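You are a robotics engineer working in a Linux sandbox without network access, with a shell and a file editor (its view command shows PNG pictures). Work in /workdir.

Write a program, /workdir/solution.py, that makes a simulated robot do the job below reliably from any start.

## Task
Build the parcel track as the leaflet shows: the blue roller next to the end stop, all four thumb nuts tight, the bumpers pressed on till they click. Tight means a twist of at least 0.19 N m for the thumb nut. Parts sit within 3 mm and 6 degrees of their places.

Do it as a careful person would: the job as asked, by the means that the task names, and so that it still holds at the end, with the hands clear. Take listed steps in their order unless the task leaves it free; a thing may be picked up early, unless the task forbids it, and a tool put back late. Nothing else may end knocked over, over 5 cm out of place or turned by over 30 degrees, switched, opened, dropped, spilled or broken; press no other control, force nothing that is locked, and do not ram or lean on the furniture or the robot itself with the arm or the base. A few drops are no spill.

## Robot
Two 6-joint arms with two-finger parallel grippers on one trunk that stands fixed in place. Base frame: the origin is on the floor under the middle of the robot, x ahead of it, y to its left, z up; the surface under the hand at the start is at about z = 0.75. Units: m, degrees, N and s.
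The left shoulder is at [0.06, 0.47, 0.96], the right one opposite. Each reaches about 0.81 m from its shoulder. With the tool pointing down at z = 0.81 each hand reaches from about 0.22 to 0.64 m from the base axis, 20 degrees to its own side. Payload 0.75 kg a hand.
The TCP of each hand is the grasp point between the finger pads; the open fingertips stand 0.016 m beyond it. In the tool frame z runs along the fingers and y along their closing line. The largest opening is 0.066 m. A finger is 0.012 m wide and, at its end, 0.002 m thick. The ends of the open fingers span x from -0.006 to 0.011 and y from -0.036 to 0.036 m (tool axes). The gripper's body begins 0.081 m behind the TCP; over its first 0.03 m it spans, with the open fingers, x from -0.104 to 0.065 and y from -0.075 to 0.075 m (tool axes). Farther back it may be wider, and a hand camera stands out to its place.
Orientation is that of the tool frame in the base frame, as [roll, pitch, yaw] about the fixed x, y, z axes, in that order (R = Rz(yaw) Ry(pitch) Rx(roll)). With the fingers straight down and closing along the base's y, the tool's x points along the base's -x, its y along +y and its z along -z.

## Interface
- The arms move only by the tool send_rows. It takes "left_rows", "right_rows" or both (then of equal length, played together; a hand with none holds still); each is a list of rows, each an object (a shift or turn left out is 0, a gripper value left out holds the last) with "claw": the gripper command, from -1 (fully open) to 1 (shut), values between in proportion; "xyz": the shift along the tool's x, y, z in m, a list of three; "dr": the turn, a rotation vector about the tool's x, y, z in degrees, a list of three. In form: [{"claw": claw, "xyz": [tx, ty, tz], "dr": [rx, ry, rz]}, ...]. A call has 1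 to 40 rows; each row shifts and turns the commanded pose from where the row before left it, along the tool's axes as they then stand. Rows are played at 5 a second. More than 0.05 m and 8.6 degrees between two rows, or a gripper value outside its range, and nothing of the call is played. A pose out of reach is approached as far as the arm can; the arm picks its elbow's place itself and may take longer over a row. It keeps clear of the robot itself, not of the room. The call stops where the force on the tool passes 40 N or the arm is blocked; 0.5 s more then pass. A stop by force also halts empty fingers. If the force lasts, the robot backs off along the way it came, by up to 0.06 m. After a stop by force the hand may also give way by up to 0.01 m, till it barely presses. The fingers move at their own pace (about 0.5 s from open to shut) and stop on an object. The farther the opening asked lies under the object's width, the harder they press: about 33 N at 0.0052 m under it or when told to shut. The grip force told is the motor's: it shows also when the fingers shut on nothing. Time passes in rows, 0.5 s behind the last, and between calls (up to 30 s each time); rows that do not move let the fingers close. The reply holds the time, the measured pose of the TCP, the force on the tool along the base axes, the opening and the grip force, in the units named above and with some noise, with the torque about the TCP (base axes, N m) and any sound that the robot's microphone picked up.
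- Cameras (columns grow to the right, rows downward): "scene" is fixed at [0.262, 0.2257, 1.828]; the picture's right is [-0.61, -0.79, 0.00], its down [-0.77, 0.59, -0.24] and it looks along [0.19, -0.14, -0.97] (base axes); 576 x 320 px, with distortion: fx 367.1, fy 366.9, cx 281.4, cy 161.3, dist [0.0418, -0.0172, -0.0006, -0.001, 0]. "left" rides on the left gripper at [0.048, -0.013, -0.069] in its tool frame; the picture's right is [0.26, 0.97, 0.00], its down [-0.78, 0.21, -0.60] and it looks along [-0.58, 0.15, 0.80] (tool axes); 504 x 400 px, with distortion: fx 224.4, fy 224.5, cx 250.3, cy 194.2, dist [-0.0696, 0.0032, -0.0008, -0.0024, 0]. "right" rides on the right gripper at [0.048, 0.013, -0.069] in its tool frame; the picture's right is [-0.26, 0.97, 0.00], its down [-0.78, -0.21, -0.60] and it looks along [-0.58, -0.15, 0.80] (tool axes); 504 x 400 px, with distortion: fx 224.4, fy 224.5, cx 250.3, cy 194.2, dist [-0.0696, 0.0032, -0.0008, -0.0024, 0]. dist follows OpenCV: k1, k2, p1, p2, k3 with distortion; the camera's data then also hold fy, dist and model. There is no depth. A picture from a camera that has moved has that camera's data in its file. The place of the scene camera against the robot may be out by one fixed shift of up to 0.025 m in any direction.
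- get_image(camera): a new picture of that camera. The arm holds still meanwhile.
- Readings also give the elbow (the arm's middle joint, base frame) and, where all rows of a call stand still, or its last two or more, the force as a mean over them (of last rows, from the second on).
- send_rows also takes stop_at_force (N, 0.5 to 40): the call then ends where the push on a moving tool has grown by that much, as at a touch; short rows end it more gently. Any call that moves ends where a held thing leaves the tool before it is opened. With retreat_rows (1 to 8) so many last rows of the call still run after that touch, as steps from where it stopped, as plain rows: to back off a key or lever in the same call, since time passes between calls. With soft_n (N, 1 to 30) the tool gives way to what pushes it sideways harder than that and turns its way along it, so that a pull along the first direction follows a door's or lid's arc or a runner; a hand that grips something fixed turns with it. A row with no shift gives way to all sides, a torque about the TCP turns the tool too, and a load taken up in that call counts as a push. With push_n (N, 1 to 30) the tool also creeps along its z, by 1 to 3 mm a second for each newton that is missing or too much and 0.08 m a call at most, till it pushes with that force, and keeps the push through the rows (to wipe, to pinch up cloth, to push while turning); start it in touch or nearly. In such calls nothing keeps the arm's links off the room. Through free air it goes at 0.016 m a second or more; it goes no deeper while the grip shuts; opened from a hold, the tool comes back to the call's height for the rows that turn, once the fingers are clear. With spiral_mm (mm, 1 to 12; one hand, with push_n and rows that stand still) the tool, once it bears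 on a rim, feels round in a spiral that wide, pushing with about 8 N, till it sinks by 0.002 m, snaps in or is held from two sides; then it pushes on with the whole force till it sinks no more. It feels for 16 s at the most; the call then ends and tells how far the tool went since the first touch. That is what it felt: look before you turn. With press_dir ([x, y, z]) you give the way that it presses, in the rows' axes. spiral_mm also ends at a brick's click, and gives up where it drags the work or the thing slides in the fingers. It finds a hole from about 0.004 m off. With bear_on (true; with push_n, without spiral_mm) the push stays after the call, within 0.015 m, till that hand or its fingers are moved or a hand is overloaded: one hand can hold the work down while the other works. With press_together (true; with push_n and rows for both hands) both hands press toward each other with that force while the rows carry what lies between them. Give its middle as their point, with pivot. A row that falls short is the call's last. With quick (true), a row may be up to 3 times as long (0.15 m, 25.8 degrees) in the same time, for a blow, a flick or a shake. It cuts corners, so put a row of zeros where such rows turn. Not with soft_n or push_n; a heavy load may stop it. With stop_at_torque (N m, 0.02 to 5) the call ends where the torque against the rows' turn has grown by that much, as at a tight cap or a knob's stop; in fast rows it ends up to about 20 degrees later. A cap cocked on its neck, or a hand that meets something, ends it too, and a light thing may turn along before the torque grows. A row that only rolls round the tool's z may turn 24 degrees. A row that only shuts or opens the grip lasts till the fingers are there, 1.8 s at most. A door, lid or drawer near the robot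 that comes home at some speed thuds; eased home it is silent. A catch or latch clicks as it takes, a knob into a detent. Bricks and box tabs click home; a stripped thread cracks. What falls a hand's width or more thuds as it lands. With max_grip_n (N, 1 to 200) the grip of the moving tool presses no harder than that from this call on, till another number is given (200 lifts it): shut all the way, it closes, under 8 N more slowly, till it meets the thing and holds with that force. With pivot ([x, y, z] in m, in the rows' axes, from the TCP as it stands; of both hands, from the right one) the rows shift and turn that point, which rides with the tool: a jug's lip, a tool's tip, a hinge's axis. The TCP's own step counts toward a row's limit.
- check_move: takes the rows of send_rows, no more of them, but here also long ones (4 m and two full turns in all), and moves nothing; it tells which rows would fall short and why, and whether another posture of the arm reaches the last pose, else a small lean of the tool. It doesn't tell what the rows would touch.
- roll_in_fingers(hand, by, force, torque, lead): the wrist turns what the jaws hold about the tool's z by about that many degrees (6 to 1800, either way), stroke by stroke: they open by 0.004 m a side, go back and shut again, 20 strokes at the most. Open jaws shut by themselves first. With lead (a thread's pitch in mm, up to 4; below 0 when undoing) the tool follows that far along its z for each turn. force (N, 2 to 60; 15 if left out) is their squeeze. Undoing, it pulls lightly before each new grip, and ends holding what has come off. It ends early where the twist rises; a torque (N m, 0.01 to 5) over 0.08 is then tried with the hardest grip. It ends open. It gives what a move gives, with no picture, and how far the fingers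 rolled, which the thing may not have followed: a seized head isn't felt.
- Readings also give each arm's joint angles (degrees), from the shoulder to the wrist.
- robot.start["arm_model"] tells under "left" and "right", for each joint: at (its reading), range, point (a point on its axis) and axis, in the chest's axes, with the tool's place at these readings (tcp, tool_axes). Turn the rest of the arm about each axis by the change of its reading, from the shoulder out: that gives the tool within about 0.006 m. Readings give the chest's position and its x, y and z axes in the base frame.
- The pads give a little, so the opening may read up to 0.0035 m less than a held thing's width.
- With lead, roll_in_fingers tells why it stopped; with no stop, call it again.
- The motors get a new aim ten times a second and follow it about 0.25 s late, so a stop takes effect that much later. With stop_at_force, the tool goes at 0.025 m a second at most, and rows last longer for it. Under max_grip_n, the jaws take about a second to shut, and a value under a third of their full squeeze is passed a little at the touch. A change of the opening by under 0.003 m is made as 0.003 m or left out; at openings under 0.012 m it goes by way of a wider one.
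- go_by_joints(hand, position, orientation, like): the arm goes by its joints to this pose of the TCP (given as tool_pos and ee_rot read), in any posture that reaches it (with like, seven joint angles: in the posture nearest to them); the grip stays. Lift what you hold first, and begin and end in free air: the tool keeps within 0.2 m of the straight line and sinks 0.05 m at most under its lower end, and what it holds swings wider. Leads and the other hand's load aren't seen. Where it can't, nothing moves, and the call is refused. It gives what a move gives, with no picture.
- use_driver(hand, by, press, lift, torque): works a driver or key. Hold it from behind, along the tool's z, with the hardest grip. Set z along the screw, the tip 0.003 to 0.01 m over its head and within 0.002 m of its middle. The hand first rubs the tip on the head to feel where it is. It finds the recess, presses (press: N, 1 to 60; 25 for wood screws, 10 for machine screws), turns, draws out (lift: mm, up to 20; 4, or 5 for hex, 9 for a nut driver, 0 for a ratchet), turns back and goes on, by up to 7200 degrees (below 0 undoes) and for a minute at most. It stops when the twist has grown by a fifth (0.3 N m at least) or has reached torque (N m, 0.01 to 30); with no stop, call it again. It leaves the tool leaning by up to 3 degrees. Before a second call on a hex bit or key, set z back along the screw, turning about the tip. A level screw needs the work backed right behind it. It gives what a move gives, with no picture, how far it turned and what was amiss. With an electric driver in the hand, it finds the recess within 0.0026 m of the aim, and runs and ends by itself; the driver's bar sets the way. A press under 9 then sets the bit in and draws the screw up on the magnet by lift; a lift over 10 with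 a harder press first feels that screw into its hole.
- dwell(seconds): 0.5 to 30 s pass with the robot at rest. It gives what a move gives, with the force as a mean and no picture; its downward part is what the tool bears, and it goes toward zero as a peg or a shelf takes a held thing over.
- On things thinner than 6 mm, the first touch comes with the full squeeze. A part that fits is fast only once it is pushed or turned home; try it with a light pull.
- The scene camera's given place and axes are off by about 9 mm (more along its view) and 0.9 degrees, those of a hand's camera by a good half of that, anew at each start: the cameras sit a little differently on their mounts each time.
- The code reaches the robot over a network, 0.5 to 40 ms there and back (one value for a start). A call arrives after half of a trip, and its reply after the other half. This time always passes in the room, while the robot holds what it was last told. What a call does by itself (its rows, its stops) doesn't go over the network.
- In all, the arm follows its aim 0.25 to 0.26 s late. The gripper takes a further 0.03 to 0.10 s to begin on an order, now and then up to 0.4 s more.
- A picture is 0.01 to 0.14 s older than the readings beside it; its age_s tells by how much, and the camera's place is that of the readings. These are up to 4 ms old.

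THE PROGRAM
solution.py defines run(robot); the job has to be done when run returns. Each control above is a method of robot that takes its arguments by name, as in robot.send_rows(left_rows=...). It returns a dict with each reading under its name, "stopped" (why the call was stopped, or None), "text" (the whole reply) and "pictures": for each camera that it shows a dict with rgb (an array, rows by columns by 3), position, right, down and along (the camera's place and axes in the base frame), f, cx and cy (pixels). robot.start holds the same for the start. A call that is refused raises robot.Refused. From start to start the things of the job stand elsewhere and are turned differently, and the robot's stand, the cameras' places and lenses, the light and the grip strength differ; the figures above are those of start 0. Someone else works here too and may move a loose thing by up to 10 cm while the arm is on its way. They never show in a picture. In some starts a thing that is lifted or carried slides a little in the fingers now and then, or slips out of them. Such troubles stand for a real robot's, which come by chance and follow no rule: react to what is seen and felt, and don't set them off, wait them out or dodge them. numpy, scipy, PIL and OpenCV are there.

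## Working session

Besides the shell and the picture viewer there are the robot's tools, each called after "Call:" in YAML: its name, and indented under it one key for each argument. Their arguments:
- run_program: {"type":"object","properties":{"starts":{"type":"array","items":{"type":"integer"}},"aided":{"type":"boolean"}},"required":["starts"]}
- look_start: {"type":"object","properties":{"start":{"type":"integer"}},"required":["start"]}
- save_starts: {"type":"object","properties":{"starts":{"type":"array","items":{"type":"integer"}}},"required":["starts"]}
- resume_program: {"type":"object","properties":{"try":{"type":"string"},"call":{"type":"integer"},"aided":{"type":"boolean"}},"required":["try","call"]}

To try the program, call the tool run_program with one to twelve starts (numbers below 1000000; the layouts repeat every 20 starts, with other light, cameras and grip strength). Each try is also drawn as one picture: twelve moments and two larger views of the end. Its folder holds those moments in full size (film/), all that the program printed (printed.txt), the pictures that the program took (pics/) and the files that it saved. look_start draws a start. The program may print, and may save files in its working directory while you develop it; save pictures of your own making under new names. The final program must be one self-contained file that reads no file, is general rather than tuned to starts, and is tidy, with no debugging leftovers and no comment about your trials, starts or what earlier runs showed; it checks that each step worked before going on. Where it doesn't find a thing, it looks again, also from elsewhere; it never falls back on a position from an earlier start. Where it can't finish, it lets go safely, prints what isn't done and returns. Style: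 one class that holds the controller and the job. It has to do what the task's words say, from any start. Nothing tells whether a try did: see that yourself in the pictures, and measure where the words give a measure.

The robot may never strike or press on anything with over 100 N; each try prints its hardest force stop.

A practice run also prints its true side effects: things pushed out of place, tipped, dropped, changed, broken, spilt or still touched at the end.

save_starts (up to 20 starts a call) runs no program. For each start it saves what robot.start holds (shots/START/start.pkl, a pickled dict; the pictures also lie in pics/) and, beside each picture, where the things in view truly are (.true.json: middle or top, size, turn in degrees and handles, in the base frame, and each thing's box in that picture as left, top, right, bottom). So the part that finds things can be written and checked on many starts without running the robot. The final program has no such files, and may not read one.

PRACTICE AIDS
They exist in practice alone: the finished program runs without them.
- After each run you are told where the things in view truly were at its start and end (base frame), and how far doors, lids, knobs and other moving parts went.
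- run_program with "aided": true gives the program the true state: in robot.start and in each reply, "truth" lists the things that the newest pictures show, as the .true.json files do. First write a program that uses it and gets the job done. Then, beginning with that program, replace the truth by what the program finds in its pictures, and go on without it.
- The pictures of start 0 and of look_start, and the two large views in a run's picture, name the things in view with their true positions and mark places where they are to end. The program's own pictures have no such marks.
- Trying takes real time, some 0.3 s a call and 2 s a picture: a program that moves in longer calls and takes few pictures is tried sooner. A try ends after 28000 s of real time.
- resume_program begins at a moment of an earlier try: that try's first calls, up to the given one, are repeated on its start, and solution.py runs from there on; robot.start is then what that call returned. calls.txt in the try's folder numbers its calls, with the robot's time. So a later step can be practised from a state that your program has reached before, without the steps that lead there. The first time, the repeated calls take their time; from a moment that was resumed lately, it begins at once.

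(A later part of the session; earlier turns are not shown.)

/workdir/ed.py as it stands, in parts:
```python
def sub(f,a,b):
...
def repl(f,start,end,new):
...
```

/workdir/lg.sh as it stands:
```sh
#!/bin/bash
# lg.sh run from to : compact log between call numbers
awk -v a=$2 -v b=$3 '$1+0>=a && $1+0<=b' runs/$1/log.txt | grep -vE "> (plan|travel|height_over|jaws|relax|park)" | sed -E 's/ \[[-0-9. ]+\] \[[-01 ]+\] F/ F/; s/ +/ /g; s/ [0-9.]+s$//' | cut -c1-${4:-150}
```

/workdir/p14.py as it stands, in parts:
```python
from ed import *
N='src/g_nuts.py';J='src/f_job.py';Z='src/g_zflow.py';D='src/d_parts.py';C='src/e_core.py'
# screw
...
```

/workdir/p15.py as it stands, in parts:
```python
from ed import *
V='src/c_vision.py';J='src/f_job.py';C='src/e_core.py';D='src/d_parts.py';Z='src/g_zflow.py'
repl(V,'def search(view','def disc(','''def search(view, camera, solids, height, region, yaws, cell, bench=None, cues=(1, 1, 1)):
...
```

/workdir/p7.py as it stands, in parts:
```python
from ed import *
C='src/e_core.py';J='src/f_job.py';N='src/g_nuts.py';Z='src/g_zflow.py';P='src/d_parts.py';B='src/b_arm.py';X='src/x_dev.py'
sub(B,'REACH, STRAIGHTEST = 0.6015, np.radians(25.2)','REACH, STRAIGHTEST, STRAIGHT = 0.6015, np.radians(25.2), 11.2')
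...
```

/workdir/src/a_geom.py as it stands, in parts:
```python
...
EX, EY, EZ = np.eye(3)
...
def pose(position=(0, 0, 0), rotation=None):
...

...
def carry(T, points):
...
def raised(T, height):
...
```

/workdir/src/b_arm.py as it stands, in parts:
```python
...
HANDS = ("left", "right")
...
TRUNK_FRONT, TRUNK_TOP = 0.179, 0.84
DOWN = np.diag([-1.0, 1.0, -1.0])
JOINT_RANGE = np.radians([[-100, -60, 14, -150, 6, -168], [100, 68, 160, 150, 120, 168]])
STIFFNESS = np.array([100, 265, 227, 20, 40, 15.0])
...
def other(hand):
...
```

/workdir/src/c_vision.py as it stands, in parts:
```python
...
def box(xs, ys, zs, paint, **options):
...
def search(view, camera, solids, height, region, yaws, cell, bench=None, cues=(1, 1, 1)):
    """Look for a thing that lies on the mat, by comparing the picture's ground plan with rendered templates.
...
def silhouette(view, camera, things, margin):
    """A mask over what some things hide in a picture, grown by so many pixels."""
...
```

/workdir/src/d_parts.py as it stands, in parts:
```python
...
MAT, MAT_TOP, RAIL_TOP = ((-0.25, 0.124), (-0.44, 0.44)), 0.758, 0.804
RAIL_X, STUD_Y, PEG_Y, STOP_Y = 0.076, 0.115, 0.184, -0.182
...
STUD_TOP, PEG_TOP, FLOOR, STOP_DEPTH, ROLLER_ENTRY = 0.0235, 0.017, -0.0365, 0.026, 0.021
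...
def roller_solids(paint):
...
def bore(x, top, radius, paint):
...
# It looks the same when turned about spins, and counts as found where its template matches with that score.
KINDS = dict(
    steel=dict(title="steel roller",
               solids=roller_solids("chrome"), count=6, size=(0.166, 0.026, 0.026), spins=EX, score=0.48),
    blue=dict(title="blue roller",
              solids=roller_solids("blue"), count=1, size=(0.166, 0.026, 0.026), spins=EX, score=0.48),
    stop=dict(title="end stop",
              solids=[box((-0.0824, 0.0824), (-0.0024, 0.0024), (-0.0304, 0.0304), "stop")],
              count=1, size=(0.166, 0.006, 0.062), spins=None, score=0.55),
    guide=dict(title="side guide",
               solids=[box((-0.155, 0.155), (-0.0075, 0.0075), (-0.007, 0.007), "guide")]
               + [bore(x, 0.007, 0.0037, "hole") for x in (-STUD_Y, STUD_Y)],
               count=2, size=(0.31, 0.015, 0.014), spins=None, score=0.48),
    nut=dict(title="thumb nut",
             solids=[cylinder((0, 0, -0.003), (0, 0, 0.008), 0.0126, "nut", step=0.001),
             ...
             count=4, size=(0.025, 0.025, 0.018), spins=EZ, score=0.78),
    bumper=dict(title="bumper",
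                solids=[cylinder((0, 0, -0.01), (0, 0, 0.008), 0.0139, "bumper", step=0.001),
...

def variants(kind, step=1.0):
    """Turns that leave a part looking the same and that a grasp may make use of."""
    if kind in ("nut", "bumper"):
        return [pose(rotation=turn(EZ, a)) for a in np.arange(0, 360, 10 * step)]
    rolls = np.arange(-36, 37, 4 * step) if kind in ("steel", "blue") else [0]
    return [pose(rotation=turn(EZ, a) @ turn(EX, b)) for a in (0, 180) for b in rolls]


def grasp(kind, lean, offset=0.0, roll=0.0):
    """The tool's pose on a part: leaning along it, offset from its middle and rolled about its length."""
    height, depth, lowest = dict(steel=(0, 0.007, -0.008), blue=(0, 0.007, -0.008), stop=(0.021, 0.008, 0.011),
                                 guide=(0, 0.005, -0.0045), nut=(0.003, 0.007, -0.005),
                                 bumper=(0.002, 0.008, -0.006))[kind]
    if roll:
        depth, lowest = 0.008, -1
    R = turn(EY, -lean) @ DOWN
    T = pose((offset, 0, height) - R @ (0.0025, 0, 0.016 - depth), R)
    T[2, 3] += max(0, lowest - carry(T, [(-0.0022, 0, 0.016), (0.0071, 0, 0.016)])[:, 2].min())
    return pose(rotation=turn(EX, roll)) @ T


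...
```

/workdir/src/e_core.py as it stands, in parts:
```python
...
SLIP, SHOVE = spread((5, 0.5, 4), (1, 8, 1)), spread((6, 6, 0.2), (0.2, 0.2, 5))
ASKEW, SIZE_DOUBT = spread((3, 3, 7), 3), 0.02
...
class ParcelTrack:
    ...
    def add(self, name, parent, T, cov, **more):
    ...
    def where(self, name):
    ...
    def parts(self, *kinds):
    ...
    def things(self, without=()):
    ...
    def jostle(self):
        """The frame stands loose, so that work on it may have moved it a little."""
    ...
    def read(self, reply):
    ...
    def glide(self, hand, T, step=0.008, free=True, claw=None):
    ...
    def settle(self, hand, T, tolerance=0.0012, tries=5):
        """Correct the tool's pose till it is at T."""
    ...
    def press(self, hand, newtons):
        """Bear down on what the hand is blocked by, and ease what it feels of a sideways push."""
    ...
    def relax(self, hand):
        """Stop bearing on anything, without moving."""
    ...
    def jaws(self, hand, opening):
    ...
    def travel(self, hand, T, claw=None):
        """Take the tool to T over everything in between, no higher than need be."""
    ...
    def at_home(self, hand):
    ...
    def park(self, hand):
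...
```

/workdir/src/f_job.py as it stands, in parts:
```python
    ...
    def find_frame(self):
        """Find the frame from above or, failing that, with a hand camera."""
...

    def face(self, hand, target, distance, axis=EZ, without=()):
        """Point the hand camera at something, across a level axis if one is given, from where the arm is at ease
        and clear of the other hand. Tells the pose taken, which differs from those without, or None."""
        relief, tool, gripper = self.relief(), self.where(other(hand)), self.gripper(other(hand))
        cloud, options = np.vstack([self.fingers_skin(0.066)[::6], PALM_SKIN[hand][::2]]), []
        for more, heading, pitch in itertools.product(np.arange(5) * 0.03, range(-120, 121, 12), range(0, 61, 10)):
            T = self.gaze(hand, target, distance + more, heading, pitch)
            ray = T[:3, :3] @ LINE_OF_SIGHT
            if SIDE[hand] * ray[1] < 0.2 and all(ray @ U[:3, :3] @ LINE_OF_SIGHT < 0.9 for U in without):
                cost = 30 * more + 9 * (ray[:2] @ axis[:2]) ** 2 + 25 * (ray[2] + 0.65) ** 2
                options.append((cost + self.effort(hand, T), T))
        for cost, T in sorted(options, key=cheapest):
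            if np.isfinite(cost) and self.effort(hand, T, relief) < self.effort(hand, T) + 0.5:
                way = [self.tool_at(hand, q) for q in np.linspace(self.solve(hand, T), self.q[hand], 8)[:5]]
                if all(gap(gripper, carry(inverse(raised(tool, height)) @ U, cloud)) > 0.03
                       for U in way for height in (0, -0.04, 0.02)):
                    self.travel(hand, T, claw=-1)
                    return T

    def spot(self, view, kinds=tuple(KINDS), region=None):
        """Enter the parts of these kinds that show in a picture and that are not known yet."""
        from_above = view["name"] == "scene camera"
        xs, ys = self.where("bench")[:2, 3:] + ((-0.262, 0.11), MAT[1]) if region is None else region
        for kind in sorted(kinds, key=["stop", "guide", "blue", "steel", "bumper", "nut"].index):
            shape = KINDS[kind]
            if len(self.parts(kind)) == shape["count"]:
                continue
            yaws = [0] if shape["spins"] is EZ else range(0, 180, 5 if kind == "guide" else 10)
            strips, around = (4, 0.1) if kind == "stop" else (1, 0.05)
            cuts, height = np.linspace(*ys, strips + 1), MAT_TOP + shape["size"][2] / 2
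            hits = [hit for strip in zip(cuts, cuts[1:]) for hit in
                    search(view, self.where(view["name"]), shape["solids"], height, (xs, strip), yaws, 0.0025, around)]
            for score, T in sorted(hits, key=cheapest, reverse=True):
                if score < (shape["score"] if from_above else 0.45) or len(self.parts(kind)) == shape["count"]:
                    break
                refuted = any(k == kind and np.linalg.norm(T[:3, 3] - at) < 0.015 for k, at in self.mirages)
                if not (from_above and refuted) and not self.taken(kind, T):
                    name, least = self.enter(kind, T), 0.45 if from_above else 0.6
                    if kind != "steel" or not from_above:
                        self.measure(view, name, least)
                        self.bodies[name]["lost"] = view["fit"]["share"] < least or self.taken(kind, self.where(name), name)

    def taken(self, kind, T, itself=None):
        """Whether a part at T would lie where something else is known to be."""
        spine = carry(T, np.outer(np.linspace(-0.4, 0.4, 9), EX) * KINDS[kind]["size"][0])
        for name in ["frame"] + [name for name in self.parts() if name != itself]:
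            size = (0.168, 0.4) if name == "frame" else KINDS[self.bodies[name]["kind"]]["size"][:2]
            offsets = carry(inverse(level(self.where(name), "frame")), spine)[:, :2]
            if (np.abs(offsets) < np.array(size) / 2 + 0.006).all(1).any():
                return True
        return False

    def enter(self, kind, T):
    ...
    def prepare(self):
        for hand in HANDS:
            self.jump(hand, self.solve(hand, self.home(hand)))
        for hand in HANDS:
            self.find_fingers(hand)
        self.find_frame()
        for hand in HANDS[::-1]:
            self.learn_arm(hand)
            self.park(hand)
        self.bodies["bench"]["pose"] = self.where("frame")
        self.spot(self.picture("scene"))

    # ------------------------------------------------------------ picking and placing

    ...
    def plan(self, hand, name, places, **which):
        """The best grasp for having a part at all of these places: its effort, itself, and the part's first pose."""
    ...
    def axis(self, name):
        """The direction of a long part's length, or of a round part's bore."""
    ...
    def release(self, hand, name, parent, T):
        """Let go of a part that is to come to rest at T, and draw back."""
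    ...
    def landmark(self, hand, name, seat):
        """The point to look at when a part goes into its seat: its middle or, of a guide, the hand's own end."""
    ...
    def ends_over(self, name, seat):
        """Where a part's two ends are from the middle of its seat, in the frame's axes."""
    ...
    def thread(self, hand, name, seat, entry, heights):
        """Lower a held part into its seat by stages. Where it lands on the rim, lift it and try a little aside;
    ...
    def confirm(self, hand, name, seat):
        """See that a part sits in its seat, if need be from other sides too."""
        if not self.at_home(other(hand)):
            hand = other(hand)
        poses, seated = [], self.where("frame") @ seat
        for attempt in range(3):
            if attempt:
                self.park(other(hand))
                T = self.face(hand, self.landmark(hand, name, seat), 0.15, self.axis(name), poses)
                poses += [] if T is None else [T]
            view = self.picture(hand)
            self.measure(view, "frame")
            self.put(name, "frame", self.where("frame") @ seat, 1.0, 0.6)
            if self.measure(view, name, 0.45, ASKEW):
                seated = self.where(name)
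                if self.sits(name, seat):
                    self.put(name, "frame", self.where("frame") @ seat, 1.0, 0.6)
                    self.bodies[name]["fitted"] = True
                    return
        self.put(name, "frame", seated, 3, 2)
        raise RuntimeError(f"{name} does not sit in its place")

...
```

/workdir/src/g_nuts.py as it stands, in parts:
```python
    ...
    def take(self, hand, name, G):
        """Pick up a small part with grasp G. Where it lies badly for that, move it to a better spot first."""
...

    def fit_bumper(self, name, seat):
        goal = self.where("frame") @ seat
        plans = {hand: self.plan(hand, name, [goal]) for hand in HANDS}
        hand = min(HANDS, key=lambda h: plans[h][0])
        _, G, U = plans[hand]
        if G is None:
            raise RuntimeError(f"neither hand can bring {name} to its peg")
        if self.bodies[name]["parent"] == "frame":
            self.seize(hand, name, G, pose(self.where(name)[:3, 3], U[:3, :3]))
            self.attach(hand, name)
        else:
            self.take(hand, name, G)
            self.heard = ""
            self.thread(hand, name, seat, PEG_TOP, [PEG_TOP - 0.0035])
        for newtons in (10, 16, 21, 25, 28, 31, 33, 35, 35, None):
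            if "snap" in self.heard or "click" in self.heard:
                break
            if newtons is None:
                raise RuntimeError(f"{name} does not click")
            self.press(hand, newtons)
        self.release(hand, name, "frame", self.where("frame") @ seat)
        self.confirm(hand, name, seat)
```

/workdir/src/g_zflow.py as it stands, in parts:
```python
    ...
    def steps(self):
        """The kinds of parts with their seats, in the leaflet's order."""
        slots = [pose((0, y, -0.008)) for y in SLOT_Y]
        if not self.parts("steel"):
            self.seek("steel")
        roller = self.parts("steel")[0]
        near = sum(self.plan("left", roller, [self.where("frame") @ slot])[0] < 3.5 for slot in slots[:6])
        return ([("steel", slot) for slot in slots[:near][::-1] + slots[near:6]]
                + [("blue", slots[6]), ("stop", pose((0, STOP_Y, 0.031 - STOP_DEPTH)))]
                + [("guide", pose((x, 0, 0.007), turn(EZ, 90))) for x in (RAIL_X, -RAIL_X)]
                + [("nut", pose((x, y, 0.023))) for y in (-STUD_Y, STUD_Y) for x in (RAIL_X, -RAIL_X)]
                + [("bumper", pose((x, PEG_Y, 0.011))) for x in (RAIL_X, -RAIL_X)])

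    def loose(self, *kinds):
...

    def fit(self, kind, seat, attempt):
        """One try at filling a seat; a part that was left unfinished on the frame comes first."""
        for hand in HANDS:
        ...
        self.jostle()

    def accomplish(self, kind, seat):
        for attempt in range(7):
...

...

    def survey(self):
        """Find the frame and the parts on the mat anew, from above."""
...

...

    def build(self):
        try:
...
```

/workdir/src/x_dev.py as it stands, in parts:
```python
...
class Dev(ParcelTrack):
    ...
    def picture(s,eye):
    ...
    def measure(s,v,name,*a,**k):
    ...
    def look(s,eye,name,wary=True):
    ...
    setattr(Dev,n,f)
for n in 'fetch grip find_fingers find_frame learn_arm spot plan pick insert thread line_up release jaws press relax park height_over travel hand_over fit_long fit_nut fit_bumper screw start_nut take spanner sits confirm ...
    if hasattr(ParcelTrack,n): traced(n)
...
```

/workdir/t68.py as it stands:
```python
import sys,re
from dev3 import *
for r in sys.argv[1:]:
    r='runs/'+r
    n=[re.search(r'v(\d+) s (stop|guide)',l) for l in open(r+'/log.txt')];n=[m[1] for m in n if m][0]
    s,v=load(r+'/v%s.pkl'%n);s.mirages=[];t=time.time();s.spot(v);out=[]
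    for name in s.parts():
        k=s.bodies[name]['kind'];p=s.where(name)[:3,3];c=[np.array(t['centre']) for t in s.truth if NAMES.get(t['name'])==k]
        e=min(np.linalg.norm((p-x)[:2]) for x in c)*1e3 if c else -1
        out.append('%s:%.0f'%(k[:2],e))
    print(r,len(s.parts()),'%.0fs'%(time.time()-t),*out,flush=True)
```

```bash
cd /workdir && cat > p16.py <<'EOF'
from ed import *
repl('src/f_job.py','    def spot(self','    def taken(',
'''    def missing(self, *kinds):
        """Those of the kinds of which some parts are unaccounted for."""
        return [kind for kind in kinds or KINDS if len(self.parts(kind)) < KINDS[kind]["count"]]

    def spot(self, view, region=MAT):
        """Enter the missing parts that show in a picture, within a region of the bench."""
        from_above, bench = view["name"] == "scene camera", self.where("bench")
        xs, ys = bench[:2, 3:] + np.clip(region, *np.add(MAT, (0.005, -0.005)).T[..., None])
        cuts = np.linspace(*ys, 5 if from_above else 3)
        for kind in self.missing():
            shape, camera, tries = KINDS[kind], self.where(view["name"]), 0
            view["blind"] = view["robot"] | silhouette(view, camera, self.things(), 1)
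            yaws = [0] if shape["spins"] is EZ else range(0, 180, 5 if kind == "guide" else 10)
            hits = [hit for strip in zip(cuts, cuts[1:])
                    for hit in search(view, camera, shape["solids"], MAT_TOP + shape["size"][2] / 2, (xs, strip), yaws,
                                      0.0025, bench, (0.08, 0.25, 1) if kind == "steel" else (1, 1, 1))]
            for score, T in sorted(hits, key=cheapest, reverse=True):
                if score < (shape["score"] if from_above else 0.4) or tries > 10 or not self.missing(kind):
                    break
                refuted = any(k == kind and np.linalg.norm(T[:3, 3] - at) < 0.015 for k, at in self.mirages)
                if (from_above and refuted) or self.taken(kind, T):
                    continue
                name, tries = self.enter(kind, T), tries + 1
                if kind != "steel" or not from_above:
                    least = 0.45 if from_above or kind == "steel" else 0.55
                    sure = self.measure(view, name, least) or (from_above and score > 0.9)
                    self.bodies[name]["lost"] = not sure or self.taken(kind, self.where(name), name)

    def seek(self, *kinds, dip=0.92):
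        """Look for missing parts all over the mat with the hand cameras."""
        for y, x in itertools.product((0.33, 0.11, -0.33, -0.11), (-0.17, 0.02)):
            if self.missing(*kinds):
                hand, target = HANDS[y < 0], carry(self.where("bench"), (x, y, MAT_TOP - RAIL_TOP))
                self.park(other(hand))
                if self.face(hand, target, 0.26, dip=dip) is not None:
                    view = self.picture(hand)
                    self.measure(view, "frame")
                    self.spot(view, np.add.outer((x, y), (-0.14, 0.14)))

    def survey(self):
        """Find the frame and the parts on the mat anew, from above; what doesn't show stays where it was last seen."""
        for hand in HANDS:
            self.park(hand)
        known = []
        for name in self.loose():
            if self.bodies[name]["parent"] is None:
                known.append((self.bodies[name]["kind"], self.where(name)))
                self.bodies[name]["lost"] = True
        view = self.picture("scene")
        if not self.measure(view, "frame", 0.3, SHOVE):
            self.find_frame()
        self.spot(view)
        for kind, T in known:
            if self.missing(kind) and not self.taken(kind, T):
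                self.enter(kind, T)

''')
sub('src/f_job.py','def face(self, hand, target, distance, axis=EZ, without=()):','def face(self, hand, target, distance, axis=EZ, without=(), dip=0.65):')
sub('src/f_job.py','25 * (ray[2] + 0.65) ** 2','25 * (ray[2] + dip) ** 2')
sub('src/f_job.py','''        self.spot(self.picture("scene"))
''','''        self.spot(self.picture("scene"))
        self.seek()
''')
repl('src/f_job.py','        if not self.at_home(other(hand)):\n            hand = other(hand)','            self.measure(view, "frame")',
'''        poses, seated = [], self.where("frame") @ seat
        for attempt in range(3):
            if attempt:
                self.park(other(hand))
                T = self.face(hand, self.landmark(hand, name, seat), 0.15, self.axis(name), poses)
                poses += [] if T is None else [T]
            view = self.picture(hand if self.at_home(other(hand)) else other(hand))
''')
sub('src/f_job.py','self.measure(view, name, 0.45, ASKEW)','self.measure(view, name, 0.4, ASKEW)')
repl('src/g_zflow.py','    def survey(','    def build(','')
sub('src/g_zflow.py','''        if not self.parts("steel"):
            self.seek("steel")
        roller = self.parts("steel")[0]
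''','''        roller = self.choose("steel", 0)
''')
repl('src/g_zflow.py','    def fit(self','    def accomplish(',
'''    def choose(self, kind, attempt):
        """The part to fit next; one that was left unfinished on the frame comes first."""
        for dip in (0.92, 0.75, 0.98):
            if not self.loose(kind):
                self.survey()
                self.seek(kind, dip=dip)
        middle = carry(self.where("frame"), (RAIL_X if kind == "guide" else -0.15, 0, 0))
        names = sorted(self.loose(kind), key=lambda name: np.linalg.norm(self.where(name)[:3, 3] - middle))
        if not names:
            raise RuntimeError(f"no {KINDS[kind]['title']} is to be found")
        return next((name for name in names if self.bodies[name]["parent"]), names[attempt % len(names)])

    def fit(self, kind, seat, attempt):
        """One try at filling a seat."""
        for hand in HANDS:
            if self.adrift[hand]:
                self.park(hand)
        dict(nut=self.fit_nut, bumper=self.fit_bumper).get(kind, self.fit_long)(self.choose(kind, attempt), seat)
        self.jostle()

''')
repl('src/g_nuts.py','    def fit_bumper(',None,
'''    def clicked(self):
        return "snap" in self.heard or "click" in self.heard

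    def push_home(self, hand, name, seat):
        """Bear on a bumper's top with the shut fingertips, harder and harder, till it clicks."""
        if not self.look(hand, name) or np.linalg.norm(self.ends_over(name, seat).mean(0)[:2]) > 0.005:
            self.bodies[name]["lost"] = True
            raise RuntimeError(f"{name} is not on its peg")
        R = self.where(hand)[:3, :3]
        tip = min(FINGERTIP @ R.T, key=lambda corner: corner[2])
        home = pose(carry(self.where("frame") @ seat, (0, 0, KINDS["bumper"]["size"][2] / 2)) - tip, R)
        self.glide(hand, raised(home, 0.02), claw=1)
        self.settle(hand, raised(home, 0.018))
        self.glide(hand, home, 0.004, free=False)
        for newtons in (10, 16, 21, 25, 28, 31, 33, 33):
            if not self.clicked() and self.where(hand)[2, 3] > home[2, 3] - 0.005:
                self.press(hand, newtons)
        self.relax(hand)
        self.glide(hand, raised(home, 0.028), 0.006, free=False)
        self.jaws(hand, 0.066)
        if not self.clicked():
            raise RuntimeError(f"{name} does not click")

    def fit_bumper(self, name, seat):
        """Slip a bumper over its peg, and press it on from above, since it would slide in the fingers."""
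        plans = {hand: self.plan(hand, name, [self.where("frame") @ seat]) for hand in HANDS}
        hand = min(HANDS, key=lambda h: plans[h][0])
        _, G, U = plans[hand]
        if G is None:
            raise RuntimeError(f"neither hand can bring {name} to its peg")
        if self.bodies[name]["parent"] == "frame":
            self.travel(hand, U @ raised(G, 0.04), claw=-1)
        else:
            self.take(hand, name, G)
            self.heard = ""
            self.thread(hand, name, seat, PEG_TOP, [PEG_TOP - 0.0035])
            for newtons in (8, 12):
                self.press(hand, newtons)
            self.release(hand, name, "frame", self.where("frame") @ raised(seat, 0.003))
        if not self.clicked():
            self.push_home(hand, name, seat)
        self.confirm(hand, name, seat)
''')
sub('src/b_arm.py','DOWN = np.diag([-1.0, 1.0, -1.0])\n','DOWN, FINGERTIP = np.diag([-1.0, 1.0, -1.0]), np.array([(-0.0022, 0, 0.016), (0.0071, 0, 0.016)])\n')
sub('src/d_parts.py','carry(T, [(-0.0022, 0, 0.016), (0.0071, 0, 0.016)])','carry(T, FINGERTIP)')
repl('src/d_parts.py','KINDS = dict(','    nut=dict(title',
'''KINDS = dict(
    stop=dict(title="end stop",
              solids=[box((-0.0824, 0.0824), (-0.0024, 0.0024), (-0.0304, 0.0304), "stop")],
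              count=1, size=(0.166, 0.006, 0.062), spins=None, score=0.64),
    guide=dict(title="side guide",
               solids=[box((-0.155, 0.155), (-0.0075, 0.0075), (-0.007, 0.007), "guide")]
               + [bore(x, 0.007, 0.0037, "hole") for x in (-STUD_Y, STUD_Y)],
               count=2, size=(0.31, 0.015, 0.014), spins=None, score=0.66),
    blue=dict(title="blue roller",
              solids=roller_solids("blue"), count=1, size=(0.166, 0.026, 0.026), spins=EX, score=0.6),
    steel=dict(title="steel roller",
               solids=roller_solids("chrome"), count=6, size=(0.166, 0.026, 0.026), spins=EX, score=0.53),
''')
EOF
python3 p16.py && python3 - <<'EOF'
s=open('/workdir/src/d_parts.py').read()
i=s.index('    nut=dict(title');j=s.index('    bumper=dict(title');k=s.index('\n\n\ndef variants')
nut=s[i:j].rstrip().rstrip(',');bump=s[j:k][:-1]
s=s[:i]+bump+',\n'+nut+')'+s[k:]
open('/workdir/src/d_parts.py','w').write(s)
EOF
sed -n 62,92p src/d_parts.py; sed -i "s/survey seek seize/survey seek push_home seize/" src/x_dev.py; export OMP_NUM_THREADS=1; ls runs | tr '\n' ' '
```

```text
# Each part has its origin in its middle, its length along x and its width, between the fingers, along y.
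# It looks the same when turned about spins, and counts as found where its template matches with that score.
KINDS = dict(
    stop=dict(title="end stop",
              solids=[box((-0.0824, 0.0824), (-0.0024, 0.0024), (-0.0304, 0.0304), "stop")],
              count=1, size=(0.166, 0.006, 0.062), spins=None, score=0.64),
    guide=dict(title="side guide",
               solids=[box((-0.155, 0.155), (-0.0075, 0.0075), (-0.007, 0.007), "guide")]
               + [bore(x, 0.007, 0.0037, "hole") for x in (-STUD_Y, STUD_Y)],
               count=2, size=(0.31, 0.015, 0.014), spins=None, score=0.66),
    blue=dict(title="blue roller",
              solids=roller_solids("blue"), count=1, size=(0.166, 0.026, 0.026), spins=EX, score=0.6),
    steel=dict(title="steel roller",
               solids=roller_solids("chrome"), count=6, size=(0.166, 0.026, 0.026), spins=EX, score=0.53),
    bumper=dict(title="bumper",
                solids=[cylinder((0, 0, -0.01), (0, 0, 0.008), 0.0139, "bumper", step=0.001),
                        cylinder((0, 0, -0.011), (0, 0, 0.01), 0.012, "bumper", sides=False, step=0.001),
                        cylinder((0, 0, 0.01), (0, 0, 0.011), 0.008, "bumper", rims=(1,), sides=False, step=0.001)],
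                count=2, size=(0.028, 0.028, 0.022), spins=EZ, score=0.78),
    nut=dict(title="thumb nut",
             solids=[cylinder((0, 0, -0.003), (0, 0, 0.008), 0.0126, "nut", step=0.001),
                     cylinder((0, 0, -0.0035), (0, 0, 0.009), 0.0116, "nut", sides=False, step=0.001),
                     cylinder((0, 0, -0.009), (0, 0, -0.0035), 0.0065, "wood", rims=(0,), step=0.001),
                     bore(0, 0.009, 0.0032, "bore")],
             count=4, size=(0.025, 0.025, 0.018), spins=EZ, score=0.78))


def variants(kind, step=1.0):
    """Turns that leave a part looking the same and that a grasp may make use of."""
002_start1 003_start16 004_start10 005_start11 005_start13 006_start11 006_start7 007_start11 007_start7 008_start11 008_start7 009_start11 010_start11 011_start11 012_start11 013_start11 014_start11 014_start7 015_start7 016_start13 017_start7 018_start7 019_start20 019_start22 019_start27 019_start33 020_start0 021_start41 021_start42 021_start44 021_start45 021_start46 021_start47 021_start48 021_start50 021_start52 021_start53 021_start55 021_start56 022_start42 023_start42 024_start41 024_start53 024_start56 024_start62 024_start64 024_start65 024_start66 024_start67 024_start70 024_start75 024_start78 024_start83 025_start100 025_start108 025_start109 025_start111 025_start112 025_start114 025_start117 025_start119 025_start133 025_start75 025_start78 025_start83 
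```

```bash
cd /workdir && export OMP_NUM_THREADS=1; (python3 t68.py 025_start{100,108,109,111,112,114,117,119} 024_start{41,53,56,62} > /tmp/a.txt 2>&1 &  python3 t68.py 025_start{133,75,78,83} 024_start{64,65,66,67,70,75,78,83} > /tmp/b.txt 2>&1; wait); cat /tmp/a.txt /tmp/b.txt
```

```text
runs/025_start100 16 10s st:2 gu:2 gu:2 bl:2 st:4 st:3 st:4 st:2 st:2 st:1 bu:2 bu:1 nu:1 nu:1 nu:1 nu:2
runs/025_start108 10 10s gu:1 gu:8 bl:3 st:11 st:3 bu:4 bu:3 nu:1 nu:2 nu:4
runs/025_start109 16 11s st:6 gu:3 gu:3 bl:0 st:4 st:2 st:2 st:3 st:2 st:2 bu:5 bu:4 nu:4 nu:5 nu:4 nu:5
runs/025_start111 16 11s st:5 gu:4 gu:3 bl:3 st:4 st:5 st:5 st:2 st:5 st:2 bu:5 bu:5 nu:4 nu:4 nu:4 nu:3
runs/025_start112 16 11s st:3 gu:5 gu:5 bl:3 st:6 st:4 st:4 st:5 st:6 st:7 bu:7 bu:6 nu:6 nu:6 nu:8 nu:7
runs/025_start114 16 10s st:6 gu:4 gu:5 bl:3 st:4 st:3 st:3 st:3 st:3 st:3 bu:6 bu:6 nu:6 nu:6 nu:6 nu:6
runs/025_start117 16 11s st:4 gu:1 gu:1 bl:3 st:4 st:4 st:4 st:3 st:4 st:4 bu:3 bu:2 nu:2 nu:3 nu:2 nu:3
runs/025_start119 16 10s st:2 gu:0 gu:0 bl:4 st:5 st:5 st:5 st:3 st:3 st:0 bu:2 bu:3 nu:2 nu:2 nu:2 nu:2
runs/024_start41 16 10s st:12 gu:8 gu:7 bl:6 st:8 st:8 st:5 st:8 st:5 st:5 bu:12 bu:12 nu:9 nu:10 nu:11 nu:10
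runs/024_start53 16 10s st:3 gu:2 gu:2 bl:2 st:4 st:3 st:2 st:5 st:3 st:5 bu:2 bu:2 nu:1 nu:1 nu:0 nu:1
runs/024_start56 16 10s st:6 gu:4 gu:4 bl:5 st:9 st:7 st:6 st:6 st:4 st:5 bu:4 bu:3 nu:3 nu:3 nu:2 nu:2
runs/024_start62 16 10s st:5 gu:4 gu:3 bl:4 st:3 st:6 st:6 st:4 st:6 st:7 bu:4 bu:4 nu:4 nu:4 nu:5 nu:5
runs/025_start133 16 11s st:2 gu:3 gu:3 bl:2 st:3 st:3 st:1 st:3 st:5 st:6 bu:6 bu:4 nu:4 nu:4 nu:4 nu:3
runs/025_start75 16 11s st:3 gu:3 gu:3 bl:4 st:3 st:2 st:3 st:4 st:3 st:4 bu:4 bu:5 nu:3 nu:3 nu:3 nu:3
runs/025_start78 16 11s st:5 gu:4 gu:4 bl:5 st:8 st:8 st:6 st:8 st:5 st:5 bu:6 bu:5 nu:5 nu:4 nu:4 nu:5
runs/025_start83 16 10s st:3 gu:2 gu:2 bl:3 st:6 st:5 st:3 st:2 st:5 st:4 bu:3 bu:3 nu:3 nu:2 nu:3 nu:1
runs/024_start64 16 10s st:3 gu:3 gu:3 bl:5 st:7 st:7 st:8 st:7 st:7 st:6 bu:4 bu:4 nu:2 nu:3 nu:3 nu:2
runs/024_start65 16 10s st:6 gu:4 gu:4 bl:3 st:5 st:6 st:4 st:3 st:4 st:3 bu:6 bu:5 nu:5 nu:5 nu:5 nu:5
runs/024_start66 16 10s st:15 gu:10 gu:10 bl:5 st:10 st:8 st:7 st:7 st:7 st:5 bu:14 bu:15 nu:13 nu:13 nu:14 nu:14
runs/024_start67 15 10s gu:8 gu:8 bl:6 st:11 st:8 st:11 st:10 st:8 st:6 bu:8 bu:9 nu:8 nu:8 nu:7 nu:7
runs/024_start70 16 11s st:4 gu:3 gu:3 bl:5 st:1 st:4 st:2 st:2 st:5 st:4 bu:4 bu:4 nu:5 nu:4 nu:5 nu:5
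runs/024_start75 16 11s st:3 gu:3 gu:3 bl:4 st:3 st:2 st:3 st:4 st:3 st:4 bu:4 bu:5 nu:3 nu:3 nu:3 nu:3
runs/024_start78 16 11s st:6 gu:3 gu:4 bl:3 st:7 st:6 st:3 st:5 st:5 st:5 bu:6 bu:6 nu:5 nu:5 nu:5 nu:6
runs/024_start83 16 10s st:3 gu:2 gu:2 bl:3 st:4 st:5 st:3 st:2 st:5 st:4 bu:2 bu:3 nu:3 nu:2 nu:3 nu:1
```

```bash
cd /workdir && cat sm.py | head -40; ./sm.py 025 133 111 83 75
```

```text
#!/usr/bin/env python3
# compact summary of runs: sm.py 019 [start...]
import sys,glob,re
for d in sorted(glob.glob('/workdir/runs/%s_start*'%sys.argv[1])):
    st=d.split('start')[-1]
    if sys.argv[2:] and st not in sys.argv[2:]: continue
    L=open(d+'/log.txt').read().split('\n');out=[];cnt={};last=0
    for l in L:
        w=l.split()
        if len(w)<3 or not w[0].isdigit(): continue
        if w[2]=='DONE': out.append('%s%s+%d'%(w[3][:2],w[4],int(w[0])-last));last=int(w[0])
        elif w[2]=='CHECKPOINT' and w[3]=='00': last=int(w[0])
        elif w[2]=='FAIL': out.append('\n   FAIL@%s %s\n   '%(w[0],re.sub(r'stopped in row \d+ \(\w+ hand\): |; the commanded pose is now the measured one|\(the readings are from after the stop\)','',' '.join(w[3:]))[:170].replace("'","")))
        elif w[2]=='TEXT':
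            t=re.sub(r"'stops so far: [^']*',? ?",'',l.split('TEXT',1)[1]);t=re.sub(r'[-\d.]+','#',t)
            if '[]' in t and 'None' in t or 'snap' in t: continue
            t=re.sub(r'.*\(row #: (.*?);.*',r'\1',t);t=re.sub(r'.*hand\): ','',t)[:50];cnt.setdefault(t,[]).append(w[0])
        elif 'SHIFTED' in l: cnt.setdefault('shifted',[]).append(w[0]+w[4][:2])
    print('==',st,' '.join(out))
    for k,v in cnt.items(): print('    *',k.strip(),len(v),' '.join(v[:6]))
== 111 st2+29 st6+29 st1+29 st4+50 
   FAIL@214 5 steel steel 5 does not sit in its place [fit_long, confirm]
    
   FAIL@252 5 steel steel 5 does not sit in its place [fit_long, confirm]
    st5+115 st3+42 bl1+44 st1+32 gu1+38 gu2+27 nu1+136 nu2+96 nu4+221 nu3+113 bu1+36 bu2+35
    * shifted 3 252st 342bl 734nu
== 133 st1+28 st5+40 st2+26 st3+28 st6+24 st4+50 bl1+44 st1+26 gu1+33 
   FAIL@341 10 guide guide 2 is not where it was [fit_long, fetch, pick, seize]
    gu2+38 nu2+345 nu3+100 nu1+130 nu4+105 bu2+37 bu1+36
    * shifted 1 383nu
== 75 st1+24 st6+30 st2+38 st4+28 st3+31 st5+38 bl1+47 st1+29 gu1+37 gu2+27 
   FAIL@399 11 nut the right arm cannot reach there [fit_nut, start_nut, settle, glide, line, reach]
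    nu1+426 nu4+107 nu3+139 nu2+114 bu1+41 bu2+40
    * shifted 1 399nu
    * the force on the tool passed its limit at # N (the 1 432
== 83 st5+29 st6+25 st4+26 st2+42 st1+41 st3+49 bl1+37 st1+52 gu2+55 gu1+28 nu4+97 nu3+87 nu2+175 
   FAIL@786 14 nut nut 1 is not where it was [fit_nut, take, pick, seize]
    nu1+130 bu2+37 bu1+34
    * shifted 3 171st 793fr 927bu
```

```bash
cd /workdir && ./lg.sh 025_start133 368 470 130 | grep -vE "> (comes_up|park)" | head -120
```

```text
368 758 v134 l frame NO 0.27 22 [-0.0 0.0 0.1|0.0 -0.0 -0.0] far 0.5
368 758 v134 l guide 2 ok 0.62 92 [-0.0 0.2 0.3|0.1 0.0 -0.0] far 1.0 [-1.2 4.3 -0.3]
368 758 height_over -1.8
368 758 > release left guide 2 frame
369 760 op 0.0141 31.4 F [-4.8, 4.5, -2.6] [-0.09, -0.18, 0.1] at [0.5337 0.0908 0.8244]
370 762 op 0.0263 0.0 F [9.3, -5.7, -1.0] [0.11, 0.14, -0.09] at [0.5336 0.0908 0.8236]
371 764 drive l 6 [-0.4 -0.1 -0.3|-0.0 0.0 0.3] F [2.9, -2.2, -4.9]
371 764 > confirm left guide 2
372 764 v135 r frame ok 0.61 234 [0.2 0.0 0.2|0.0 -0.0 -0.0] far 0.8
372 764 v135 r guide 2 ok 0.85 230 [-0.6 0.7 0.2|-0.2 -1.0 -0.2] far 1.9 [0.4 2.8 0.1]
372 764 > sits guide 2
372 764 sits True [-0.8 0.9 0.5 0.8 0.2 0.3]
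373 770 drive r 26 [0.6 0.4 0.7|-0.2 -0.2 -0.1] F [5.1, -2.0, -0.3]
373 770 DONE guide 2 {'centre': [0.533, 0.061, 0.811], 'yaw': 90.0, 'tilt': 0, 'foot_top_z': [0.804, 0.818]}
373 770 CHECKPOINT 10
373 770 STEP 11 nut [ 0.076 -0.115 0.023] 0
373 770 > fit_nut nut 2
373 770 > spanner nut 2
373 770 spanner right lean 55.0 [-0.0069 0. 0.0132] 7.51318539592127 [-322.5 -345. ] [-322.5 -345. ]
373 770 > take right nut 2
374 777 drive l 27 [-0.1 -0.6 0.8|-0.0 0.0 0.1] F [5.4, 2.1, 1.5]
374 777 > pick right nut 2
374 777 > seize right nut 2
375 785 drive r 32 [-1.8 -1.1 -1.7|0.2 0.2 -0.2] F [-9.7, -1.5, 3.0]
376 785 v136 r frame ok 0.57 44 [-1.8 1.1 2.0|0.2 0.0 0.2] far 1.1
376 785 v136 r nut 2 ok 0.71 89 [1.1 -0.5 0.4|-0.0 0.0 -0.0] far 1.3 [-0.7 3.2 0. ]
376 785 > grip right nut 2
377 786 drive r 2 [-0.7 -1.0 -1.1|-0.1 0.4 -0.3] F [-7.9, -1.7, 2.5]
378 788 drive r 5 [-1.1 -0.5 -0.8|0.1 0.2 -0.1] F [-9.5, -1.8, 3.6]
379 789 drive r 1 [-0.9 -0.2 -0.7|0.2 0.2 -0.1] F [-8.5, -2.5, 4.4]
380 791 op 0.0248 30.6 F [-9.6, -2.3, 3.7] [-0.07, -0.16, -0.09] at [ 0.5089 -0.2022 0.779 ]
381 792 drive r 4 [-1.8 1.2 -3.5|0.2 0.4 0.0] F [11.7, 3.1, -5.9]
381 792 > start_nut right nut 2
381 792 > line_up right nut 2 0.0095
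382 801 drive r 36 [0.9 1.5 4.2|0.2 -0.4 0.2] F [1.7, 1.3, 2.9]
383 801 v137 r frame ok 0.53 86 [0.4 -0.3 1.2|-0.0 -0.1 -0.0] far 0.8
383 801 v137 r nut 2 ok 0.65 86 [-3.4 -2.5 -0.9|-0.1 0.6 0.0] far 1.0 SHIFTED [-0.7 2. -1.2]
384 803 drive r 2 [2.0 1.5 6.7|0.6 -0.5 -0.1] F [-8.1, -6.3, 1.6]
385 804 drive r 3 [0.5 -0.4 1.9|0.1 -0.2 -0.2] F [-3.8, -3.2, 2.9]
386 804 v138 r frame ok 0.49 68 [-0.5 -0.5 -0.9|-0.2 0.0 0.1] far 1.1
386 804 v138 r nut 2 ok 0.60 87 [-0.0 0.1 0.0|0.0 -0.0 -0.0] far 0.4 [-1.1 2.6 0.2]
387 806 drive r 2 [-1.0 -0.0 -2.7|-0.3 0.3 0.2] F [-12.1, -7.3, 1.1]
388 807 drive r 1 [1.6 2.3 8.6|0.9 -0.5 -0.1] F [1.0, -0.2, -3.6]
389 808 drive r 2 [1.6 -0.9 1.9|0.3 -0.3 -0.2] F [2.0, 1.6, 2.3]
390 809 drive r 1 [0.3 -0.6 -0.4|-0.1 -0.0 -0.1] F [-4.0, -1.5, 1.5]
391 811 drive r 4 [0.7 -0.7 1.3|-0.1 0.4 0.1] F [-16.9, -11.1, 7.4]
392 812 drive r 3 [1.1 -0.1 1.4|0.9 0.1 -0.6] F [-8.0, -9.8, 2.5]
393 814 drive r 2 [-0.2 0.1 -4.8|0.1 0.2 0.2] F [15.9, 12.5, -10.7]
394 814 op 0.0248 30.4 F [9.7, 8.5, -5.2] [0.0, 0.16, -0.08] at [ 0.6825 -0.0539 0.845 ]
395 816 op 0.0359 0.2 F [0.1, 0.0, -2.7] [0.04, -0.11, 0.14] at [ 0.6823 -0.0538 0.8451]
395 816 > screw right nut 2
396 818 drive r 3 [2.7 -3.2 3.3|0.0 -0.3 -0.4] F [15.8, 10.4, -3.5]
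397 818 v139 r frame ok 0.52 65 [0.4 -0.2 1.0|0.0 -0.1 -0.0] far 0.5
397 818 v139 r nut 2 ok 0.71 76 [0.3 -0.3 -0.7|0.0 -0.0 0.0] far 1.4 [-0.3 2.9 -0.6]
397 818 NUT {'centre': [0.686, -0.055, 0.833], 'yaw': 166.0, 'tilt': 0, 'foot_top_z': [0.824, 0.842]} 23 at [ 0.6857 -0.0521 0.832
398 819 drive r 2 [-1.1 0.7 -0.4|-0.0 0.1 -0.0] F [-6.2, -4.4, 1.7]
399 822 drive r 3 [-0.1 -0.8 -0.6|0.2 0.1 -0.3] F [-11.1, -9.0, 1.8]
399 822 tw 0.17 turned 46 [0.22, 0.14, 0.17] [-11.1, -9.0, 1.8] 0.0244
400 824 drive r 3 [2.0 -1.0 2.7|0.2 -0.4 -0.1] F [10.3, 7.5, -4.6]
401 824 v140 r frame ok 0.46 45 [0.7 0.2 1.2|0.1 -0.1 -0.1] far 0.5
401 824 v140 r nut 2 ok 0.70 78 [0.5 -0.2 -0.8|0.1 -0.0 0.0] far 1.5 [-0.2 2.9 -0.7]
401 824 NUT {'centre': [0.686, -0.055, 0.833], 'yaw': 144.0, 'tilt': 0, 'foot_top_z': [0.824, 0.842]} 46 at [ 0.6858 -0.0521 0.832
402 825 drive r 1 [-0.5 0.8 1.1|-0.0 -0.1 0.4] F [1.4, -0.4, 1.9]
403 827 drive r 3 [0.9 -0.8 1.0|0.4 0.4 -0.2] F [-13.5, -12.6, 4.9]
403 827 tw 0.12 turned 69 [0.24, 0.13, 0.12] [-13.5, -12.6, 4.9] 0.0244
404 829 drive r 3 [1.2 -0.2 2.8|0.0 -0.3 0.1] F [6.9, 4.3, -4.4]
405 829 v141 r frame ok 0.49 71 [0.3 0.5 1.2|0.1 -0.1 -0.0] far 0.5
405 829 v141 r nut 2 ok 0.68 72 [0.4 -0.1 -0.8|0.1 -0.1 0.1] far 1.3 [-0.3 2.9 -0.8]
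405 829 NUT {'centre': [0.686, -0.055, 0.833], 'yaw': 121.0, 'tilt': 0, 'foot_top_z': [0.824, 0.842]} 69 at [ 0.6857 -0.0521 0.832
406 830 drive r 1 [0.2 -0.2 -1.5|0.3 0.3 -0.0] F [-4.5, -2.9, 2.5]
407 832 drive r 3 [0.6 -1.6 -1.9|0.7 0.4 -0.5] F [-10.2, -11.0, 2.4]
407 832 tw 0.11 turned 92 [0.35, 0.02, 0.11] [-10.2, -11.0, 2.4] 0.0244
408 834 drive r 3 [0.7 -1.0 0.6|-0.0 -0.3 -0.2] F [8.8, 6.0, -3.8]
409 834 v142 r frame ok 0.49 65 [0.1 0.4 1.4|0.1 -0.0 -0.1] far 0.7
409 834 v142 r nut 2 ok 0.76 88 [0.4 -0.3 -0.9|0.0 -0.1 0.0] far 1.8 [-0.4 2.6 -1. ]
409 834 NUT {'centre': [0.686, -0.055, 0.833], 'yaw': 97.0, 'tilt': 0, 'foot_top_z': [0.824, 0.842]} 92 at [ 0.6856 -0.0524 0.832 
410 837 drive r 3 [0.7 -1.1 0.3|0.3 0.5 -0.7] F [-16.1, -14.9, 4.8]
410 837 tw 0.11 turned 115 [0.28, 0.0, 0.11] [-16.1, -14.9, 4.8] 0.0248
411 839 drive r 3 [0.8 -0.5 1.1|-0.1 -0.1 -0.1] F [15.6, 10.7, -4.5]
412 839 v143 r frame ok 0.48 62 [0.5 0.3 0.7|0.0 -0.1 -0.0] far 0.5
412 839 v143 r nut 2 ok 0.70 86 [0.4 -0.3 -0.6|0.1 -0.1 0.0] far 1.5 [-0.4 2.6 -0.8]
412 839 NUT {'centre': [0.686, -0.055, 0.833], 'yaw': 74.0, 'tilt': 0, 'foot_top_z': [0.824, 0.842]} 115 at [ 0.6856 -0.0524 0.832
413 841 drive r 3 [0.8 -1.1 1.2|0.3 0.3 -0.5] F [-13.2, -13.7, 5.1]
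413 841 tw 0.11 turned 138 [0.14, 0.11, 0.11] [-13.2, -13.7, 5.1] 0.0248
414 844 drive r 3 [1.4 -1.0 1.1|0.2 -0.0 0.1] F [9.9, 5.3, -4.4]
415 844 v144 r frame ok 0.50 58 [0.6 0.4 1.3|0.1 -0.1 -0.1] far 0.5
415 844 v144 r nut 2 ok 0.60 78 [0.2 -0.3 -0.7|0.1 -0.1 0.0] far 1.3 [-0.3 2.7 -0.9]
415 844 NUT {'centre': [0.686, -0.055, 0.833], 'yaw': 52.0, 'tilt': 0, 'foot_top_z': [0.824, 0.842]} 138 at [ 0.6857 -0.0523 0.832
416 846 drive r 3 [0.8 -1.0 0.9|0.4 0.2 -0.4] F [-13.4, -11.8, 4.5]
416 846 tw 0.13 turned 161 [0.21, 0.13, 0.13] [-13.4, -11.8, 4.5] 0.0244
417 848 drive r 3 [0.1 -0.0 0.3|0.0 0.0 -0.1] F [16.4, 9.4, -4.8]
418 848 v145 r frame ok 0.50 65 [0.1 0.2 0.7|0.1 -0.0 -0.1] far 0.3
418 848 v145 r nut 2 ok 0.67 84 [0.3 -0.2 -0.8|0.1 -0.0 0.0] far 1.3 [-0.4 2.7 -0.1]
418 848 NUT {'centre': [0.686, -0.055, 0.832], 'yaw': 29.0, 'tilt': 0, 'foot_top_z': [0.823, 0.841]} 161 at [ 0.6856 -0.0523 0.831
419 851 drive r 3 [0.6 -0.9 0.3|0.5 0.3 -0.6] F [-11.0, -9.7, 2.8]
419 851 tw 0.14 turned 183 [0.24, 0.07, 0.14] [-11.0, -9.7, 2.8] 0.0244
420 853 drive r 3 [-0.5 0.3 1.0|0.3 0.1 0.1] F [16.1, 8.7, -4.3]
421 853 v146 r frame ok 0.48 64 [0.2 0.5 1.2|0.1 -0.1 -0.1] far 0.5
421 853 v146 r nut 2 ok 0.57 72 [0.1 -0.1 -0.9|0.1 -0.1 0.0] far 1.3 [-0.6 2.7 -0.2]
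421 853 NUT {'centre': [0.686, -0.055, 0.832], 'yaw': 5.0, 'tilt': 0, 'foot_top_z': [0.823, 0.841]} 183 at [ 0.6854 -0.0523 0.8318
422 855 drive r 3 [0.4 -1.3 0.5|0.5 0.3 -0.8] F [-16.3, -13.6, 5.3]
422 855 tw 0.12 turned 207 [0.29, 0.11, 0.12] [-16.3, -13.6, 5.3] 0.0248
423 857 drive r 3 [0.5 -0.4 0.7|0.1 0.2 -0.3] F [10.0, 6.6, -4.1]
424 857 v147 r frame ok 0.47 43 [0.6 0.4 1.1|0.1 -0.1 -0.0] far 0.5
424 857 v147 r nut 2 ok 0.68 82 [0.3 -0.1 -0.7|0.1 -0.1 0.0] far 1.3 [-0.4 2.6 -0.2]
424 857 NUT {'centre': [0.686, -0.055, 0.832], 'yaw': -19.0, 'tilt': 0, 'foot_top_z': [0.823, 0.841]} 207 at [ 0.6856 -0.0524 0.83
425 860 drive r 3 [0.4 -1.2 0.3|0.3 0.2 -0.7] F [-16.3, -14.4, 5.3]
425 860 tw 0.12 turned 230 [0.24, 0.14, 0.12] [-16.3, -14.4, 5.3] 0.0248
426 862 drive r 3 [0.7 -0.2 0.2|-0.0 -0.1 -0.2] F [13.0, 7.6, -4.5]
427 862 v148 r frame ok 0.45 42 [0.8 0.7 0.6|0.1 -0.2 -0.0] far 0.9
427 862 v148 r nut 2 ok 0.70 84 [0.3 -0.6 -0.6|0.1 0.0 0.0] far 1.9 [-0. 2.6 -0.2]
427 862 NUT {'centre': [0.686, -0.055, 0.832], 'yaw': -41.0, 'tilt': 0, 'foot_top_z': [0.823, 0.841]} 230 at [ 0.686 -0.0524 0.831
428 864 drive r 3 [0.5 -1.3 0.3|0.4 0.2 -0.2] F [-13.8, -12.3, 4.0]
428 864 tw 0.14 turned 252 [0.27, 0.13, 0.14] [-13.8, -12.3, 4.0] 0.0244
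429 866 drive r 3 [-0.3 -0.6 -0.9|0.1 0.0 0.0] F [15.4, 9.9, -4.9]
430 866 v149 r frame ok 0.49 59 [0.6 0.6 0.7|0.1 -0.1 -0.0] far 0.7
430 866 v149 r nut 2 ok 0.69 89 [0.4 -0.5 -0.5|0.0 0.1 0.0] far 1.7 [ 0.2 2.8 -0.1]
430 866 NUT {'centre': [0.686, -0.055, 0.832], 'yaw': -63.0, 'tilt': 0, 'foot_top_z': [0.823, 0.841]} 252 at [ 0.6862 -0.0522 0.83
431 869 drive r 3 [0.2 -1.4 -0.6|0.2 0.5 -0.4] F [-17.3, -15.4, 5.5]
431 869 tw 0.14 turned 275 [0.1, 0.18, 0.14] [-17.3, -15.4, 5.5] 0.0244
```

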